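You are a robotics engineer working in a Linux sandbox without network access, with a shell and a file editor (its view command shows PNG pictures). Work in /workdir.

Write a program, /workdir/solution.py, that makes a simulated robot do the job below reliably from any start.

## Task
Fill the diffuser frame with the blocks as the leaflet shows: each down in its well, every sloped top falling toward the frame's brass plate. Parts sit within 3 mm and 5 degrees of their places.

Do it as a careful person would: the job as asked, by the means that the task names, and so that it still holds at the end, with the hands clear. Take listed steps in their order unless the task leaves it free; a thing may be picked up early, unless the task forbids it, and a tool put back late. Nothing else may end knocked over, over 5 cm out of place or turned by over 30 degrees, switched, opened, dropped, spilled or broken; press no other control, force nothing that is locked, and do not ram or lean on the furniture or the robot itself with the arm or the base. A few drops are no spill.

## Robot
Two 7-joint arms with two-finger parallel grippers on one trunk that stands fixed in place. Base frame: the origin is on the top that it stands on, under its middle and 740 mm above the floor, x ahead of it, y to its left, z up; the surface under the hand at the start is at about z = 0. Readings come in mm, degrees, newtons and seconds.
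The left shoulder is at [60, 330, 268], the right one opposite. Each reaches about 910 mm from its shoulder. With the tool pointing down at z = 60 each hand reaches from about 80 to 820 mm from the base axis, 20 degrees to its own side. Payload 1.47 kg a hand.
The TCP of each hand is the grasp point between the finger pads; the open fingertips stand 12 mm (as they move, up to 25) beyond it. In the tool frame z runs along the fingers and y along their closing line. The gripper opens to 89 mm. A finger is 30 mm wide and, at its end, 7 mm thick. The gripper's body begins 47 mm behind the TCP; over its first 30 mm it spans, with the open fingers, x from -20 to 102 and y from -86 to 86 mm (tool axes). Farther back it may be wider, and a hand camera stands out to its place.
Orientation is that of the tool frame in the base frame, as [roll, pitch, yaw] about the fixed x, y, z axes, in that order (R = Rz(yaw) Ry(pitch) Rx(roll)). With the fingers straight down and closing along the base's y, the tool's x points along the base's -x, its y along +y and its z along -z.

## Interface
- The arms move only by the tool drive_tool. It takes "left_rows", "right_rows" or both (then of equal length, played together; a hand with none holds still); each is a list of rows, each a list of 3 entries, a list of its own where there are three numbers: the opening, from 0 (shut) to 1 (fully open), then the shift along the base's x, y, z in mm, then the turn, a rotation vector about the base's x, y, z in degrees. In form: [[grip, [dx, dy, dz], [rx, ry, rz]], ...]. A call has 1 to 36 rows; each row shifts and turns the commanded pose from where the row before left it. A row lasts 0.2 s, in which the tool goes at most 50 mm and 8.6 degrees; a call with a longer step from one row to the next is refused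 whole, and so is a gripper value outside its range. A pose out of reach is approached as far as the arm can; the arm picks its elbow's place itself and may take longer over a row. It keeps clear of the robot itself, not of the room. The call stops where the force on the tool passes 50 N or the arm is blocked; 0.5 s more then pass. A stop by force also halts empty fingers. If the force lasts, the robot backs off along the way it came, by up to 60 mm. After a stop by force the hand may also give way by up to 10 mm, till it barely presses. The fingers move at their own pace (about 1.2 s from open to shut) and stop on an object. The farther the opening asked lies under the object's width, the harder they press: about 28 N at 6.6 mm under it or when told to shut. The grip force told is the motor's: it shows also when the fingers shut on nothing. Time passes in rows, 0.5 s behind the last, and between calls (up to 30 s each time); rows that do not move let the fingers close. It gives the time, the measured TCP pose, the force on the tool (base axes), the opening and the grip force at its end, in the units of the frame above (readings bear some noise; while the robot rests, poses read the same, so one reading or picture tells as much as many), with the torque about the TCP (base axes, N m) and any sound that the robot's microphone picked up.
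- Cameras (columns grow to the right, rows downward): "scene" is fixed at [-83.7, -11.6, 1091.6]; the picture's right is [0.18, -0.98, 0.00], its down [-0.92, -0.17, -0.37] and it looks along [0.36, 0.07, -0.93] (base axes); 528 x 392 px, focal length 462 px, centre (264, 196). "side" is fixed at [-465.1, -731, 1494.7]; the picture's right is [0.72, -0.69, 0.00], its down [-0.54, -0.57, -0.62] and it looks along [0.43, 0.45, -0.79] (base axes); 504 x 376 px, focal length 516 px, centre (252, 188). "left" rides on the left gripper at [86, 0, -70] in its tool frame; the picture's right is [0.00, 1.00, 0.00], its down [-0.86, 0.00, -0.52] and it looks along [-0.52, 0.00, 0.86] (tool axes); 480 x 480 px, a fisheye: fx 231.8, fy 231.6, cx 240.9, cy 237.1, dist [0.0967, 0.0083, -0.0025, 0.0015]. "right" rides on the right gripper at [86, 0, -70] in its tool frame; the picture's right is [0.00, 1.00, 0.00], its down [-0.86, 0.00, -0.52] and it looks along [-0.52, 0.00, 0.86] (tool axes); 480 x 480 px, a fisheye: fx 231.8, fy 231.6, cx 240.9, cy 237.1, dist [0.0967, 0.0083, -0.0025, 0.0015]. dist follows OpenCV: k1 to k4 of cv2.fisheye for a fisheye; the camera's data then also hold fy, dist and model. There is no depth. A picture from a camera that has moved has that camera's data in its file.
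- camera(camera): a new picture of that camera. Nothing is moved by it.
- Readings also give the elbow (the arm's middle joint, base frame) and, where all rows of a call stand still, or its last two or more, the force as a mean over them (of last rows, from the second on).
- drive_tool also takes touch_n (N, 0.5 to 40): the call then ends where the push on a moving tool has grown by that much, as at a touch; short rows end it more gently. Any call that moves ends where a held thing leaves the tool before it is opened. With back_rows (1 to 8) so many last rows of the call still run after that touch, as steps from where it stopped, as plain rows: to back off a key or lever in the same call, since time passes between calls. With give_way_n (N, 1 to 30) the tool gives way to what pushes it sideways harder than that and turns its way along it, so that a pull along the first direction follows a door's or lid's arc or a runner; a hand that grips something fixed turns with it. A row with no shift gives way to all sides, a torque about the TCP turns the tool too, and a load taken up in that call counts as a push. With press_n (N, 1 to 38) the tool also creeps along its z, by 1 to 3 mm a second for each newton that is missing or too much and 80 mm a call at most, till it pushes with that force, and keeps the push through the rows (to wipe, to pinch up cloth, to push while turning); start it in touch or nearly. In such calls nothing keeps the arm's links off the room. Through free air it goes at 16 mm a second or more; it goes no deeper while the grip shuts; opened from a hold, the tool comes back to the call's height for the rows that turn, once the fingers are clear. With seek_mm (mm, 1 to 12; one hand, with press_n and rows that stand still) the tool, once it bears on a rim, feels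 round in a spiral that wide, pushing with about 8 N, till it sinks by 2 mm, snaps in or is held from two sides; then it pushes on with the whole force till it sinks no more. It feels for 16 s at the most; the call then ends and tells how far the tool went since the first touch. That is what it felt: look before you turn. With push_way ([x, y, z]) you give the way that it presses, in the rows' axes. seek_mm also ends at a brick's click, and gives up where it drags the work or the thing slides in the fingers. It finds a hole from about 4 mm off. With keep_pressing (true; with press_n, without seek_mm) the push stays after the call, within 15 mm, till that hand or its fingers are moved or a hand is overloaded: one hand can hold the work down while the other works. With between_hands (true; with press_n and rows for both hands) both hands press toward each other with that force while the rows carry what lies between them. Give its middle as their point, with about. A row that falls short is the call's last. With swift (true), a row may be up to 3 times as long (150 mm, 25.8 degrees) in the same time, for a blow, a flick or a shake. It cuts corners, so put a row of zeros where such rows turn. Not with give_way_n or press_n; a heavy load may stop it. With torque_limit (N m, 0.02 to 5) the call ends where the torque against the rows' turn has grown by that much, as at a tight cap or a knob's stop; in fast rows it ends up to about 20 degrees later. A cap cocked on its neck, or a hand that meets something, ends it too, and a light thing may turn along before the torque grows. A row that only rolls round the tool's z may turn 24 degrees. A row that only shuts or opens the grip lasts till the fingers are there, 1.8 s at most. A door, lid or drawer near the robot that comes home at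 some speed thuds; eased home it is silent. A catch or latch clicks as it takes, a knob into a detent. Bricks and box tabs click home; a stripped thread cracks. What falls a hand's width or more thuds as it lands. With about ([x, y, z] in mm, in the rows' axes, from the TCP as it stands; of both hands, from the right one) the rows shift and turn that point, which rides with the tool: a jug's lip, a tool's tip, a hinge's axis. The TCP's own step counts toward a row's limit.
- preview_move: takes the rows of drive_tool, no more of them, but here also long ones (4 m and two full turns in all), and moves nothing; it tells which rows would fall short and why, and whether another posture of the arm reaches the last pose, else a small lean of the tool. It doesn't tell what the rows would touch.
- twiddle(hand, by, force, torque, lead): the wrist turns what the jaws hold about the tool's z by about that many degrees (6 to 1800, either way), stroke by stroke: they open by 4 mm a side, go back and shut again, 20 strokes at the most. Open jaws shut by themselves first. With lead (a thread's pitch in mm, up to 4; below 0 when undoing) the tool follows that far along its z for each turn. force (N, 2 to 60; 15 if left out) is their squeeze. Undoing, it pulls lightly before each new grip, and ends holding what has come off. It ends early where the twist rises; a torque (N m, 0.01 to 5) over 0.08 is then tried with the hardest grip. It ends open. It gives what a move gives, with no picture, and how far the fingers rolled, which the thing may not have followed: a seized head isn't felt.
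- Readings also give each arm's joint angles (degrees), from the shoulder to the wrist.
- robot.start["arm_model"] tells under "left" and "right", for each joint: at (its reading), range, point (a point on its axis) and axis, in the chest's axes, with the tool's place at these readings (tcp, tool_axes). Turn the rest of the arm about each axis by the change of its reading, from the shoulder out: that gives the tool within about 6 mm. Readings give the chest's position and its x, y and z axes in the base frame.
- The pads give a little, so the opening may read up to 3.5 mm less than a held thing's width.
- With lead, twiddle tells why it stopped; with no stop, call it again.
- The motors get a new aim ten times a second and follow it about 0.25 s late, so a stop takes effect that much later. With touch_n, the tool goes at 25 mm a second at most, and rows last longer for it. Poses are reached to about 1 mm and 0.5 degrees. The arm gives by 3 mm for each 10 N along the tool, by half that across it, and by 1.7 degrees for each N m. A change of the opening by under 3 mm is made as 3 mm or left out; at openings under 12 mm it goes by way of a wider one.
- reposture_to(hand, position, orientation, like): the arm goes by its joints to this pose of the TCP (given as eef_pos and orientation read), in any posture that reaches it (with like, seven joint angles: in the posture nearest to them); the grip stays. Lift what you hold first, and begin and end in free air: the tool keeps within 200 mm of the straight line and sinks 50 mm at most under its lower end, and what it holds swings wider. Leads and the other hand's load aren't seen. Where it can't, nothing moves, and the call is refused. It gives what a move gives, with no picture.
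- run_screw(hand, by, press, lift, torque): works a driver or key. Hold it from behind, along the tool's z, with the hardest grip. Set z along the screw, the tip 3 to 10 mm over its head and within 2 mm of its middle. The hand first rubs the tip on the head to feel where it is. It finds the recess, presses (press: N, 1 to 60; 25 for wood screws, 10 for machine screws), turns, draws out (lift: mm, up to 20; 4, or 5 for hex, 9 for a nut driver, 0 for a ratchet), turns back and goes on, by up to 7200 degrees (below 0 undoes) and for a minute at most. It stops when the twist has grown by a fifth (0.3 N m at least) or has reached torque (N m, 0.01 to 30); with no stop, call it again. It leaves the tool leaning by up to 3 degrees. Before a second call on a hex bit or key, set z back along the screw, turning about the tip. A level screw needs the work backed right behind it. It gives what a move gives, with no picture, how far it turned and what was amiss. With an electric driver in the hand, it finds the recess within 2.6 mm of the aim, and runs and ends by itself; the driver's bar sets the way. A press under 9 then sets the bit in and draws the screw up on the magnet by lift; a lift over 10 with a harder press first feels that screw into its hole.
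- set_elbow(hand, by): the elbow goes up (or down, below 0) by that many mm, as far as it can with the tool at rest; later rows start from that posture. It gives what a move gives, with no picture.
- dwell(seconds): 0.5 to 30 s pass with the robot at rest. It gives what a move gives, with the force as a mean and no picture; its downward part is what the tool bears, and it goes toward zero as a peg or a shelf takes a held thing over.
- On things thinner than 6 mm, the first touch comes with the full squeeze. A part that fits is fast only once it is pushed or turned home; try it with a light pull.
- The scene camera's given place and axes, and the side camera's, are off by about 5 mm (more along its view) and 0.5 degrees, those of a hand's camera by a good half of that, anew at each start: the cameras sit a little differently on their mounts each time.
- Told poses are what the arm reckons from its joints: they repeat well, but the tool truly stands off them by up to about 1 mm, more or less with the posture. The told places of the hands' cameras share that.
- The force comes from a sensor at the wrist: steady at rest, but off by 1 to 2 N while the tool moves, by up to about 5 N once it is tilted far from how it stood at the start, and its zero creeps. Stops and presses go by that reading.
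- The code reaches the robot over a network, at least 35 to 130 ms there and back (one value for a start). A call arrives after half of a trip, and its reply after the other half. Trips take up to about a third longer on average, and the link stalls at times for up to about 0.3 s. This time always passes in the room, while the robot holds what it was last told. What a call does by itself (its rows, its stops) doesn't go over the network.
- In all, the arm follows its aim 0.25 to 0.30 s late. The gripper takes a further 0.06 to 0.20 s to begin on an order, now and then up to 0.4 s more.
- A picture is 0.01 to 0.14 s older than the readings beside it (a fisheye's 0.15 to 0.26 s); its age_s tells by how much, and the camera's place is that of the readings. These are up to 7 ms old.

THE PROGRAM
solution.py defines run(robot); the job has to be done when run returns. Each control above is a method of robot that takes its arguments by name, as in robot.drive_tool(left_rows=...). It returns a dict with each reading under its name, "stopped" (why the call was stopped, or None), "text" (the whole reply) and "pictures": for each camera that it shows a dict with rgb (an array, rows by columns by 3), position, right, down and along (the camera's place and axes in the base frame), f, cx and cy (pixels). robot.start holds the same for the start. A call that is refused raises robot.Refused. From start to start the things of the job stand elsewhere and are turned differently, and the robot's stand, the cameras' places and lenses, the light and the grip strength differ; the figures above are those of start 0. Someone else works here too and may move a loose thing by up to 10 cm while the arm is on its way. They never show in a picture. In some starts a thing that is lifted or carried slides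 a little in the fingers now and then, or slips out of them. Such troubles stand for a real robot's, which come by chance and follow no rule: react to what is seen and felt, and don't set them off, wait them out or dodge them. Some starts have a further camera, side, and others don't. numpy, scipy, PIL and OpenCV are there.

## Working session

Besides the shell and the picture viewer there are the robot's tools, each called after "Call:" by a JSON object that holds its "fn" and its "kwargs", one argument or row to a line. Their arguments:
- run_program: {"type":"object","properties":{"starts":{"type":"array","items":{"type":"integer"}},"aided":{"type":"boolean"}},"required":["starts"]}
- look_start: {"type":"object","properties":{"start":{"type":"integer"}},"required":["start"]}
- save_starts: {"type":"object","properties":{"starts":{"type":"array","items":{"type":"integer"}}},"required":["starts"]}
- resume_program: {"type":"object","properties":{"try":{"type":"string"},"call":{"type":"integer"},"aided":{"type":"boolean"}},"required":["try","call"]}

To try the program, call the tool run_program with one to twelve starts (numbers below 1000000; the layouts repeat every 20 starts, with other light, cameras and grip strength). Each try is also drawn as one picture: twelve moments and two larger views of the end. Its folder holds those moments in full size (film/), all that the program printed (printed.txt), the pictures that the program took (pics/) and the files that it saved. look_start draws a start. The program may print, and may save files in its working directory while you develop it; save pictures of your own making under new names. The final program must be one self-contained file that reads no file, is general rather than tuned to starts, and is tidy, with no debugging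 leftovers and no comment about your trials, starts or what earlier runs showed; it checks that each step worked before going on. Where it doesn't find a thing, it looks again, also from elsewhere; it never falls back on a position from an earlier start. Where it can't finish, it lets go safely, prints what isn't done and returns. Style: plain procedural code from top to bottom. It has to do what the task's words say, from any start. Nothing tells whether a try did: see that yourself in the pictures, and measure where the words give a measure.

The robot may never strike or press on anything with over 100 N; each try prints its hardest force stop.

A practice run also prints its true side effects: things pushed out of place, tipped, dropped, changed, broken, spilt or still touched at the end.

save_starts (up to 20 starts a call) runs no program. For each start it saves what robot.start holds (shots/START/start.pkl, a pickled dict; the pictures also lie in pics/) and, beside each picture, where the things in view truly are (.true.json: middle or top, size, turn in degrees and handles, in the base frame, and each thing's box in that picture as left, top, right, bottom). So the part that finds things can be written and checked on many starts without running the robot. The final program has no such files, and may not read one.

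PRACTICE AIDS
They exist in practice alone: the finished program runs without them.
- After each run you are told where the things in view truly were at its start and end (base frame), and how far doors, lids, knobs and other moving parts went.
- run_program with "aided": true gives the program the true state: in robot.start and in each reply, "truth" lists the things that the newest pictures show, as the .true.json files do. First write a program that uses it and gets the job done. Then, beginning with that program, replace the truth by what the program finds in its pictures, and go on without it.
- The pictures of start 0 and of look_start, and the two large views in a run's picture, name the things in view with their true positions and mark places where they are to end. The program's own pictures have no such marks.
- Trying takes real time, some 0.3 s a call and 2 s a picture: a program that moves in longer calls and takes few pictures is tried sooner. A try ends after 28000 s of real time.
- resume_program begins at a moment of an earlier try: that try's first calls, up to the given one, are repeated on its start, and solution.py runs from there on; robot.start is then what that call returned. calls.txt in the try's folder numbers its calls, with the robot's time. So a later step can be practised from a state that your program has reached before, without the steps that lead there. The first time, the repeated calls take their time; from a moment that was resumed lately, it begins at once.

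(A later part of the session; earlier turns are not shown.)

Call:
{"fn": "run_program", "kwargs": {
  "starts": [3010,3131,3252,3373,3494,3515,3636,3757,3878,3999]
}}

```text
start 3010: the program ran to its end; ended at 1268 s after 641 calls; force stops 0; side effects: none; picture: runs/033_start3010/film.png
truly, at the start (base frame, mm): diffuser block middle [224.0, -93.0, 31.0], turned -94.0 degrees; diffuser block middle [319.0, 382.0, 44.0], turned 89.0 degrees; diffuser block middle [319.0, -178.0, 56.0], turned 6.0 degrees; diffuser block middle [319.0, 297.0, 31.0], turned -175.0 degrees; diffuser block middle [319.0, -263.0, 44.0], turned -90.0 degrees; diffuser block middle [414.0, -93.0, 44.0], turned 2.0 degrees; diffuser block middle [113.0, -124.0, 61.0], turned -156.0 degrees; diffuser block middle [224.0, 382.0, 31.0], turned -93.0 degrees; diffuser block middle [414.0, 382.0, 69.0], turned -6.0 degrees; diffuser block middle [414.0, -178.0, 56.0], turned -177.0 degrees; diffuser block middle [213.0, 578.0, 20.0], turned -29.0 degrees; diffuser block middle [224.0, 297.0, 31.0], turned -174.0 degrees; diffuser block middle [203.0, -307.0, 69.0], turned 119.0 degrees; diffuser block middle [112.0, 465.0, 20.0], turned -88.0 degrees; diffuser block middle [319.0, -93.0, 31.0], turned -180.0 degrees; diffuser leaflet middle [574.0, 102.0, 133.0], turned -90.0 degrees
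truly, at the end (base frame, mm): diffuser block middle [283.0, 57.0, 43.0], turned -90.0 degrees; diffuser block middle [329.0, 193.0, 56.0], turned -90.0 degrees; diffuser block middle [329.0, 12.0, 68.0], turned -90.0 degrees; diffuser block middle [284.0, 192.0, 43.0], turned -90.0 degrees; diffuser block middle [284.0, 11.0, 56.0], turned -90.0 degrees; diffuser block middle [374.0, 57.0, 56.0], turned -90.0 degrees; diffuser block middle [329.0, 57.0, 81.0], turned -90.0 degrees; diffuser block middle [328.0, 102.0, 43.0], turned -90.0 degrees; diffuser block middle [329.0, 148.0, 81.0], turned -90.0 degrees; diffuser block middle [283.0, 102.0, 68.0], turned -90.0 degrees; diffuser block middle [375.0, 192.0, 68.0], turned -90.0 degrees; diffuser block middle [375.0, 147.0, 43.0], turned -90.0 degrees; diffuser block middle [374.0, 103.0, 81.0], turned -90.0 degrees; diffuser block middle [283.0, 147.0, 56.0], turned -90.0 degrees; diffuser block middle [374.0, 12.0, 43.0], turned -90.0 degrees; diffuser frame middle [328.0, 102.0, 22.0], turned -90.0 degrees
Looking again: the white block or one near it is not where it was
All blocks are in their wells.

start 3131: the program ran to its end; ended at 1182 s after 596 calls; force stops 0; side effects: none; picture: runs/033_start3131/film.png
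truly, at the start (base frame, mm): diffuser block middle [274.0, -243.0, 31.0], turned -94.0 degrees; diffuser block middle [369.0, 232.0, 44.0], turned 89.0 degrees; diffuser block middle [369.0, -328.0, 56.0], turned 6.0 degrees; diffuser block middle [369.0, 147.0, 31.0], turned -175.0 degrees; diffuser block middle [369.0, -413.0, 44.0], turned -90.0 degrees; diffuser block middle [476.0, -215.0, 44.0], turned -20.0 degrees; diffuser block middle [221.0, -345.0, 69.0], turned 17.0 degrees; diffuser block middle [274.0, 232.0, 31.0], turned -93.0 degrees; diffuser block middle [464.0, 232.0, 69.0], turned -6.0 degrees; diffuser block middle [464.0, -328.0, 56.0], turned -177.0 degrees; diffuser block middle [255.0, 361.0, 56.0], turned -118.0 degrees; diffuser block middle [274.0, 147.0, 31.0], turned -174.0 degrees; diffuser block middle [131.0, -487.0, 61.0], turned -26.0 degrees; diffuser block middle [150.0, 226.0, 20.0], turned 86.0 degrees; diffuser block middle [369.0, -243.0, 31.0], turned -180.0 degrees; diffuser frame middle [378.0, -48.0, 22.0], turned -90.0 degrees
truly, at the end (base frame, mm): diffuser block middle [334.0, -93.0, 43.0], turned -90.0 degrees; diffuser block middle [379.0, 42.0, 56.0], turned -90.0 degrees; diffuser block middle [379.0, -138.0, 68.0], turned -90.0 degrees; diffuser block middle [334.0, 43.0, 43.0], turned -90.0 degrees; diffuser block middle [334.0, -139.0, 56.0], turned -90.0 degrees; diffuser block middle [425.0, -93.0, 56.0], turned -90.0 degrees; diffuser block middle [379.0, -94.0, 81.0], turned -90.0 degrees; diffuser block middle [379.0, -48.0, 43.0], turned -90.0 degrees; diffuser block middle [379.0, -3.0, 81.0], turned -90.0 degrees; diffuser block middle [334.0, -48.0, 68.0], turned -90.0 degrees; diffuser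 block middle [424.0, 42.0, 68.0], turned -90.0 degrees; diffuser block middle [424.0, -3.0, 43.0], turned -90.0 degrees; diffuser block middle [425.0, -48.0, 81.0], turned -90.0 degrees; diffuser block middle [334.0, -3.0, 56.0], turned -91.0 degrees; diffuser block middle [425.0, -138.0, 43.0], turned -90.0 degrees
Looking again: the white block or one near it is not where it was
All blocks are in their wells.

start 3252: the program ran to its end; ended at 1150 s after 569 calls; force stops 0; side effects: none; picture: runs/033_start3252/film.png
truly, at the start (base frame, mm): diffuser block middle [224.0, -143.0, 31.0], turned -94.0 degrees; diffuser block middle [192.0, 394.0, 44.0], turned 173.0 degrees; diffuser block middle [319.0, -228.0, 56.0], turned 6.0 degrees; diffuser block middle [319.0, 247.0, 31.0], turned -175.0 degrees; diffuser block middle [319.0, -313.0, 44.0], turned -90.0 degrees; diffuser block middle [420.0, -129.0, 44.0], turned -52.0 degrees; diffuser block middle [13.0, -227.0, 61.0], turned -139.0 degrees; diffuser block middle [224.0, 332.0, 31.0], turned -93.0 degrees; diffuser block middle [414.0, 332.0, 69.0], turned -6.0 degrees; diffuser block middle [104.0, -91.0, 20.0], turned 59.0 degrees; diffuser block middle [319.0, 417.0, 56.0], turned -94.0 degrees; diffuser block middle [224.0, 247.0, 31.0], turned -174.0 degrees; diffuser block middle [87.0, -148.0, 20.0], turned 38.0 degrees; diffuser block middle [195.0, 462.0, 44.0], turned -54.0 degrees; diffuser block middle [319.0, -143.0, 31.0], turned -180.0 degrees; diffuser leaflet middle [582.0, 45.0, 133.0], turned -90.0 degrees
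truly, at the end (base frame, mm): diffuser block middle [283.0, 7.0, 43.0], turned -90.0 degrees; diffuser block middle [329.0, 143.0, 56.0], turned -90.0 degrees; diffuser block middle [329.0, -38.0, 68.0], turned -90.0 degrees; diffuser block middle [284.0, 143.0, 43.0], turned -90.0 degrees; diffuser block middle [284.0, -38.0, 56.0], turned -90.0 degrees; diffuser block middle [374.0, 6.0, 56.0], turned -90.0 degrees; diffuser block middle [329.0, 7.0, 81.0], turned -90.0 degrees; diffuser block middle [328.0, 51.0, 43.0], turned -90.0 degrees; diffuser block middle [329.0, 97.0, 81.0], turned -91.0 degrees; diffuser block middle [284.0, 52.0, 68.0], turned -90.0 degrees; diffuser block middle [375.0, 142.0, 68.0], turned -90.0 degrees; diffuser block middle [374.0, 97.0, 43.0], turned -90.0 degrees; diffuser block middle [375.0, 53.0, 81.0], turned -90.0 degrees; diffuser block middle [284.0, 97.0, 56.0], turned -90.0 degrees; diffuser block middle [374.0, -38.0, 43.0], turned -90.0 degrees
All blocks are in their wells.

start 3373: the program ran to its end; ended at 1261 s after 612 calls; force stops 0; side effects: none; picture: runs/033_start3373/film.png
truly, at the start (base frame, mm): diffuser block middle [224.0, -93.0, 31.0], turned -94.0 degrees; diffuser block middle [319.0, 382.0, 44.0], turned 89.0 degrees; diffuser block middle [188.0, -32.0, 56.0], turned -84.0 degrees; diffuser block middle [319.0, 297.0, 31.0], turned -175.0 degrees; diffuser block middle [319.0, -263.0, 44.0], turned -90.0 degrees; diffuser block middle [425.0, -76.0, 44.0], turned 73.0 degrees; diffuser block middle [83.0, -173.0, 20.0], turned 67.0 degrees; diffuser block middle [224.0, 382.0, 31.0], turned -93.0 degrees; diffuser block middle [414.0, 382.0, 69.0], turned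 -6.0 degrees; diffuser block middle [414.0, -178.0, 56.0], turned -177.0 degrees; diffuser block middle [319.0, 467.0, 56.0], turned -94.0 degrees; diffuser block middle [224.0, 297.0, 31.0], turned -174.0 degrees; diffuser block middle [224.0, -263.0, 69.0], turned 173.0 degrees; diffuser block middle [195.0, 452.0, 44.0], turned -172.0 degrees; diffuser block middle [319.0, -93.0, 31.0], turned -180.0 degrees; diffuser leaflet middle [574.0, 102.0, 133.0], turned -90.0 degrees
truly, at the end (base frame, mm): diffuser block middle [284.0, 56.0, 43.0], turned -90.0 degrees; diffuser block middle [329.0, 192.0, 56.0], turned -90.0 degrees; diffuser block middle [330.0, 12.0, 68.0], turned -90.0 degrees; diffuser block middle [283.0, 193.0, 43.0], turned -90.0 degrees; diffuser block middle [284.0, 11.0, 56.0], turned -90.0 degrees; diffuser block middle [375.0, 57.0, 56.0], turned -90.0 degrees; diffuser block middle [374.0, 102.0, 81.0], turned -90.0 degrees; diffuser block middle [330.0, 103.0, 43.0], turned -90.0 degrees; diffuser block middle [329.0, 147.0, 81.0], turned -90.0 degrees; diffuser block middle [283.0, 102.0, 68.0], turned -90.0 degrees; diffuser block middle [375.0, 193.0, 68.0], turned -90.0 degrees; diffuser block middle [375.0, 147.0, 43.0], turned -90.0 degrees; diffuser block middle [329.0, 57.0, 81.0], turned -90.0 degrees; diffuser block middle [284.0, 147.0, 56.0], turned -90.0 degrees; diffuser block middle [375.0, 12.0, 43.0], turned -90.0 degrees; diffuser frame middle [329.0, 102.0, 22.0], turned -90.0 degrees
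Looking again: the left hand stopped on its way up: stopped in row 7 (left hand): the held thing left the tool; the commanded pose is now the measured one
Looking again: the white block or one near it is not where it was
All blocks are in their wells.

start 3494: the program ran to its end; ended at 1316 s after 672 calls; force stops 0; side effects: none; picture: runs/033_start3494/film.png
truly, at the start (base frame, mm): diffuser block middle [224.0, -93.0, 31.0], turned -94.0 degrees; diffuser block middle [319.0, 382.0, 44.0], turned 89.0 degrees; diffuser block middle [319.0, -178.0, 56.0], turned 6.0 degrees; diffuser block middle [319.0, 297.0, 31.0], turned -175.0 degrees; diffuser block middle [319.0, -263.0, 44.0], turned -90.0 degrees; diffuser block middle [414.0, -93.0, 44.0], turned 2.0 degrees; diffuser block middle [188.0, -168.0, 69.0], turned 88.0 degrees; diffuser block middle [224.0, 382.0, 31.0], turned -93.0 degrees; diffuser block middle [81.0, 472.0, 20.0], turned 66.0 degrees; diffuser block middle [414.0, -178.0, 56.0], turned -177.0 degrees; diffuser block middle [319.0, 467.0, 56.0], turned -94.0 degrees; diffuser block middle [224.0, 297.0, 31.0], turned -174.0 degrees; diffuser block middle [29.0, -221.0, 61.0], turned 49.0 degrees; diffuser block middle [224.0, 467.0, 44.0], turned -177.0 degrees; diffuser block middle [319.0, -93.0, 31.0], turned -180.0 degrees; diffuser frame middle [328.0, 102.0, 22.0], turned -90.0 degrees
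truly, at the end (base frame, mm): diffuser block middle [283.0, 57.0, 43.0], turned -89.0 degrees; diffuser block middle [284.0, 147.0, 56.0], turned -90.0 degrees; diffuser block middle [329.0, 11.0, 68.0], turned -90.0 degrees; diffuser block middle [283.0, 192.0, 43.0], turned -90.0 degrees; diffuser block middle [284.0, 11.0, 56.0], turned -90.0 degrees; diffuser block middle [374.0, 57.0, 56.0], turned -90.0 degrees; diffuser block middle [330.0, 56.0, 81.0], turned -90.0 degrees; diffuser block middle [329.0, 102.0, 43.0], turned -90.0 degrees; diffuser block middle [329.0, 147.0, 81.0], turned -90.0 degrees; diffuser block middle [284.0, 102.0, 68.0], turned -90.0 degrees; diffuser block middle [374.0, 192.0, 68.0], turned -90.0 degrees; diffuser block middle [374.0, 147.0, 43.0], turned -90.0 degrees; diffuser block middle [375.0, 103.0, 81.0], turned -90.0 degrees; diffuser block middle [329.0, 193.0, 56.0], turned -89.0 degrees; diffuser block middle [375.0, 11.0, 43.0], turned -90.0 degrees; diffuser frame middle [328.0, 102.0, 22.0], turned -90.0 degrees
Looking again: the right hand stopped on its way up: stopped in row 10 (right hand): the held thing left the tool; the commanded pose is now the measured one
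Looking again: the left hand stopped on its way up: stopped in row 10 (left hand): the held thing left the tool; the commanded pose is now the measured one
All blocks are in their wells.

start 3515: the program ran to its end; ended at 968 s after 489 calls; force stops 0; side effects: none; picture: runs/033_start3515/film.png
truly, at the start (base frame, mm): diffuser block middle [224.0, -93.0, 31.0], turned -94.0 degrees; diffuser block middle [319.0, 382.0, 44.0], turned 89.0 degrees; diffuser block middle [319.0, -178.0, 56.0], turned 6.0 degrees; diffuser block middle [319.0, 297.0, 31.0], turned -175.0 degrees; diffuser block middle [178.0, -2.0, 44.0], turned -146.0 degrees; diffuser block middle [405.0, -85.0, 44.0], turned 156.0 degrees; diffuser block middle [228.0, -351.0, 61.0], turned 134.0 degrees; diffuser block middle [224.0, 382.0, 31.0], turned -93.0 degrees; diffuser block middle [414.0, 382.0, 69.0], turned -6.0 degrees; diffuser block middle [414.0, -178.0, 56.0], turned -177.0 degrees; diffuser block middle [319.0, 467.0, 56.0], turned -94.0 degrees; diffuser block middle [224.0, 297.0, 31.0], turned -174.0 degrees; diffuser block middle [179.0, -252.0, 69.0], turned -168.0 degrees; diffuser block middle [171.0, 502.0, 44.0], turned 76.0 degrees; diffuser block middle [319.0, -93.0, 31.0], turned -180.0 degrees; diffuser leaflet middle [580.0, 60.0, 133.0], turned -91.0 degrees
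truly, at the end (base frame, mm): diffuser block middle [283.0, 56.0, 43.0], turned -90.0 degrees; diffuser block middle [329.0, 193.0, 56.0], turned -89.0 degrees; diffuser block middle [329.0, 12.0, 68.0], turned -90.0 degrees; diffuser block middle [283.0, 193.0, 43.0], turned -90.0 degrees; diffuser block middle [284.0, 12.0, 56.0], turned -90.0 degrees; diffuser block middle [374.0, 57.0, 56.0], turned -90.0 degrees; diffuser block middle [374.0, 102.0, 81.0], turned -90.0 degrees; diffuser block middle [328.0, 103.0, 43.0], turned -90.0 degrees; diffuser block middle [329.0, 147.0, 81.0], turned -90.0 degrees; diffuser block middle [284.0, 103.0, 68.0], turned -90.0 degrees; diffuser block middle [374.0, 192.0, 68.0], turned -90.0 degrees; diffuser block middle [373.0, 148.0, 43.0], turned -90.0 degrees; diffuser block middle [328.0, 57.0, 81.0], turned -90.0 degrees; diffuser block middle [284.0, 148.0, 56.0], turned -90.0 degrees; diffuser block middle [374.0, 12.0, 43.0], turned -90.0 degrees; diffuser frame middle [328.0, 102.0, 22.0], turned -90.0 degrees
All blocks are in their wells.

start 3636: the program ran to its end; ended at 1423 s after 703 calls; force stops 0; side effects: none; picture: runs/033_start3636/film.png
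truly, at the start (base frame, mm): diffuser block middle [224.0, -93.0, 31.0], turned -94.0 degrees; diffuser block middle [193.0, 578.0, 20.0], turned 12.0 degrees; diffuser block middle [319.0, -178.0, 56.0], turned 6.0 degrees; diffuser block middle [319.0, 297.0, 31.0], turned -175.0 degrees; diffuser block middle [319.0, -263.0, 44.0], turned -90.0 degrees; diffuser block middle [414.0, -93.0, 44.0], turned 2.0 degrees; diffuser block middle [175.0, -170.0, 69.0], turned -130.0 degrees; diffuser block middle [224.0, 382.0, 31.0], turned -93.0 degrees; diffuser block middle [414.0, 382.0, 69.0], turned -6.0 degrees; diffuser block middle [414.0, -178.0, 56.0], turned -177.0 degrees; diffuser block middle [319.0, 467.0, 56.0], turned -94.0 degrees; diffuser block middle [224.0, 297.0, 31.0], turned -174.0 degrees; diffuser block middle [187.0, -305.0, 69.0], turned 151.0 degrees; diffuser block middle [184.0, 454.0, 44.0], turned -24.0 degrees; diffuser block middle [319.0, -93.0, 31.0], turned -180.0 degrees; diffuser leaflet middle [574.0, 102.0, 133.0], turned -90.0 degrees
truly, at the end (base frame, mm): diffuser block middle [283.0, 57.0, 43.0], turned -90.0 degrees; diffuser block middle [283.0, 147.0, 56.0], turned -90.0 degrees; diffuser block middle [328.0, 11.0, 68.0], turned -90.0 degrees; diffuser block middle [283.0, 193.0, 43.0], turned -90.0 degrees; diffuser block middle [283.0, 12.0, 56.0], turned -90.0 degrees; diffuser block middle [374.0, 57.0, 56.0], turned -90.0 degrees; diffuser block middle [328.0, 57.0, 81.0], turned -90.0 degrees; diffuser block middle [329.0, 102.0, 43.0], turned -90.0 degrees; diffuser block middle [329.0, 147.0, 81.0], turned -90.0 degrees; diffuser block middle [284.0, 102.0, 68.0], turned -90.0 degrees; diffuser block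 middle [374.0, 192.0, 68.0], turned -90.0 degrees; diffuser block middle [375.0, 147.0, 43.0], turned -90.0 degrees; diffuser block middle [374.0, 103.0, 81.0], turned -90.0 degrees; diffuser block middle [330.0, 192.0, 56.0], turned -90.0 degrees; diffuser block middle [374.0, 11.0, 43.0], turned -90.0 degrees; diffuser frame middle [328.0, 102.0, 22.0], turned -90.0 degrees
Looking again: the right arm stopped on its way: stopped (right hand): the held thing left the tool; the commanded pose is now the measured one
Looking again: the yellow block can't be taken to its place in this grip
All blocks are in their wells.

start 3757: the program ran to its end; ended at 1134 s after 579 calls; force stops 0; side effects: none; picture: runs/033_start3757/film.png
truly, at the start (base frame, mm): diffuser block middle [274.0, -93.0, 31.0], turned -94.0 degrees; diffuser block middle [163.0, 516.0, 20.0], turned 112.0 degrees; diffuser block middle [369.0, -178.0, 56.0], turned 6.0 degrees; diffuser block middle [369.0, 297.0, 31.0], turned -175.0 degrees; diffuser block middle [369.0, -263.0, 44.0], turned -90.0 degrees; diffuser block middle [461.0, -73.0, 44.0], turned 3.0 degrees; diffuser block middle [142.0, -103.0, 20.0], turned 89.0 degrees; diffuser block middle [274.0, 382.0, 31.0], turned -93.0 degrees; diffuser block middle [464.0, 382.0, 69.0], turned -6.0 degrees; diffuser block middle [464.0, -178.0, 56.0], turned -177.0 degrees; diffuser block middle [369.0, 467.0, 56.0], turned -94.0 degrees; diffuser block middle [274.0, 297.0, 31.0], turned -174.0 degrees; diffuser block middle [229.0, -272.0, 69.0], turned 46.0 degrees; diffuser block middle [216.0, 449.0, 44.0], turned 64.0 degrees; diffuser block middle [369.0, -93.0, 31.0], turned -180.0 degrees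; diffuser frame middle [378.0, 102.0, 22.0], turned -90.0 degrees
truly, at the end (base frame, mm): diffuser block middle [334.0, 57.0, 43.0], turned -90.0 degrees; diffuser block middle [333.0, 148.0, 56.0], turned -90.0 degrees; diffuser block middle [379.0, 12.0, 68.0], turned -90.0 degrees; diffuser block middle [333.0, 192.0, 43.0], turned -90.0 degrees; diffuser block middle [334.0, 12.0, 56.0], turned -90.0 degrees; diffuser block middle [425.0, 58.0, 56.0], turned -90.0 degrees; diffuser block middle [425.0, 102.0, 81.0], turned -90.0 degrees; diffuser block middle [378.0, 103.0, 43.0], turned -90.0 degrees; diffuser block middle [379.0, 147.0, 81.0], turned -90.0 degrees; diffuser block middle [334.0, 103.0, 68.0], turned -90.0 degrees; diffuser block middle [424.0, 193.0, 68.0], turned -90.0 degrees; diffuser block middle [423.0, 148.0, 43.0], turned -90.0 degrees; diffuser block middle [379.0, 57.0, 81.0], turned -90.0 degrees; diffuser block middle [378.0, 193.0, 56.0], turned -90.0 degrees; diffuser block middle [424.0, 12.0, 43.0], turned -90.0 degrees; diffuser frame middle [378.0, 102.0, 22.0], turned -90.0 degrees
Looking again: the yellow block or one near it is not where it was
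All blocks are in their wells.

start 3878: the program ran to its end; ended at 1313 s after 703 calls; force stops 0; side effects: none; picture: runs/033_start3878/film.png
truly, at the start (base frame, mm): diffuser block middle [224.0, -93.0, 31.0], turned -94.0 degrees; diffuser block middle [319.0, 382.0, 44.0], turned 89.0 degrees; diffuser block middle [319.0, -178.0, 56.0], turned 6.0 degrees; diffuser block middle [319.0, 297.0, 31.0], turned -175.0 degrees; diffuser block middle [319.0, -263.0, 44.0], turned -90.0 degrees; diffuser block middle [414.0, -93.0, 44.0], turned 2.0 degrees; diffuser block middle [213.0, -302.0, 69.0], turned 7.0 degrees; diffuser block middle [224.0, 382.0, 31.0], turned -93.0 degrees; diffuser block middle [414.0, 382.0, 69.0], turned -6.0 degrees; diffuser block middle [414.0, -178.0, 56.0], turned -177.0 degrees; diffuser block middle [319.0, 467.0, 56.0], turned -94.0 degrees; diffuser block middle [224.0, 297.0, 31.0], turned -174.0 degrees; diffuser block middle [76.0, -85.0, 61.0], turned -169.0 degrees; diffuser block middle [169.0, 499.0, 44.0], turned 32.0 degrees; diffuser block middle [319.0, -93.0, 31.0], turned -180.0 degrees; diffuser leaflet middle [574.0, 102.0, 133.0], turned -90.0 degrees
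truly, at the end (base frame, mm): diffuser block middle [284.0, 58.0, 43.0], turned -90.0 degrees; diffuser block middle [329.0, 193.0, 56.0], turned -90.0 degrees; diffuser block middle [284.0, 103.0, 68.0], turned -90.0 degrees; diffuser block middle [283.0, 192.0, 43.0], turned -90.0 degrees; diffuser block middle [284.0, 12.0, 56.0], turned -90.0 degrees; diffuser block middle [375.0, 58.0, 56.0], turned -90.0 degrees; diffuser block middle [329.0, 57.0, 81.0], turned -91.0 degrees; diffuser block middle [328.0, 102.0, 43.0], turned -90.0 degrees; diffuser block middle [329.0, 148.0, 81.0], turned -90.0 degrees; diffuser block middle [329.0, 12.0, 68.0], turned -91.0 degrees; diffuser block middle [374.0, 193.0, 68.0], turned -90.0 degrees; diffuser block middle [375.0, 147.0, 43.0], turned -90.0 degrees; diffuser block middle [374.0, 103.0, 81.0], turned -90.0 degrees; diffuser block middle [284.0, 147.0, 56.0], turned -90.0 degrees; diffuser block middle [375.0, 12.0, 43.0], turned -90.0 degrees; diffuser frame middle [328.0, 102.0, 22.0], turned -90.0 degrees
Looking again: the right hand stopped on its way up: stopped in row 10 (right hand): the held thing left the tool; the commanded pose is now the measured one
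Looking again: the left hand stopped on its way up: stopped in row 8 (left hand): the held thing left the tool; the commanded pose is now the measured one
Looking again: the right arm stopped on its way: stopped (right hand): the held thing left the tool; the commanded pose is now the measured one
Looking again: the right hand did not get down: stopped in row 3 (right hand): the force on the tool changed by as much as was asked; the commanded pose now lies on the row's line, as far along as the tool got
All blocks are in their wells.

start 3999: the program ran to its end; ended at 1257 s after 630 calls; force stops 0; side effects: none; picture: runs/033_start3999/film.png
truly, at the start (base frame, mm): diffuser block middle [274.0, -143.0, 31.0], turned -94.0 degrees; diffuser block middle [369.0, 332.0, 44.0], turned 89.0 degrees; diffuser block middle [369.0, -228.0, 56.0], turned 6.0 degrees; diffuser block middle [369.0, 247.0, 31.0], turned -175.0 degrees; diffuser block middle [369.0, -313.0, 44.0], turned -90.0 degrees; diffuser block middle [454.0, -117.0, 44.0], turned 79.0 degrees; diffuser block middle [241.0, -354.0, 69.0], turned 21.0 degrees; diffuser block middle [274.0, 332.0, 31.0], turned -93.0 degrees; diffuser block middle [464.0, 332.0, 69.0], turned -6.0 degrees; diffuser block middle [464.0, -228.0, 56.0], turned -177.0 degrees; diffuser block middle [369.0, 417.0, 56.0], turned -94.0 degrees; diffuser block middle [274.0, 247.0, 31.0], turned -174.0 degrees; diffuser block middle [143.0, -257.0, 61.0], turned 178.0 degrees; diffuser block middle [170.0, 430.0, 20.0], turned -82.0 degrees; diffuser block middle [369.0, -143.0, 31.0], turned -180.0 degrees; diffuser frame middle [379.0, 52.0, 22.0], turned -90.0 degrees
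truly, at the end (base frame, mm): diffuser block middle [334.0, 7.0, 43.0], turned -90.0 degrees; diffuser block middle [379.0, 143.0, 56.0], turned -90.0 degrees; diffuser block middle [380.0, -38.0, 68.0], turned -90.0 degrees; diffuser block middle [333.0, 142.0, 43.0], turned -90.0 degrees; diffuser block middle [334.0, -38.0, 56.0], turned -90.0 degrees; diffuser block middle [425.0, 7.0, 56.0], turned -90.0 degrees; diffuser block middle [425.0, 51.0, 81.0], turned -90.0 degrees; diffuser block middle [379.0, 52.0, 43.0], turned -89.0 degrees; diffuser block middle [379.0, 97.0, 81.0], turned -90.0 degrees; diffuser block middle [334.0, 52.0, 68.0], turned -90.0 degrees; diffuser block middle [424.0, 142.0, 68.0], turned -90.0 degrees; diffuser block middle [424.0, 97.0, 43.0], turned -90.0 degrees; diffuser block middle [380.0, 7.0, 81.0], turned -90.0 degrees; diffuser block middle [333.0, 97.0, 56.0], turned -90.0 degrees; diffuser block middle [425.0, -38.0, 43.0], turned -90.0 degrees
Looking again: the right hand stopped on its way up: stopped in row 5 (right hand): the held thing left the tool; the commanded pose is now the measured one
Looking again: the block slipped out of the left hand
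All blocks are in their wells.
```

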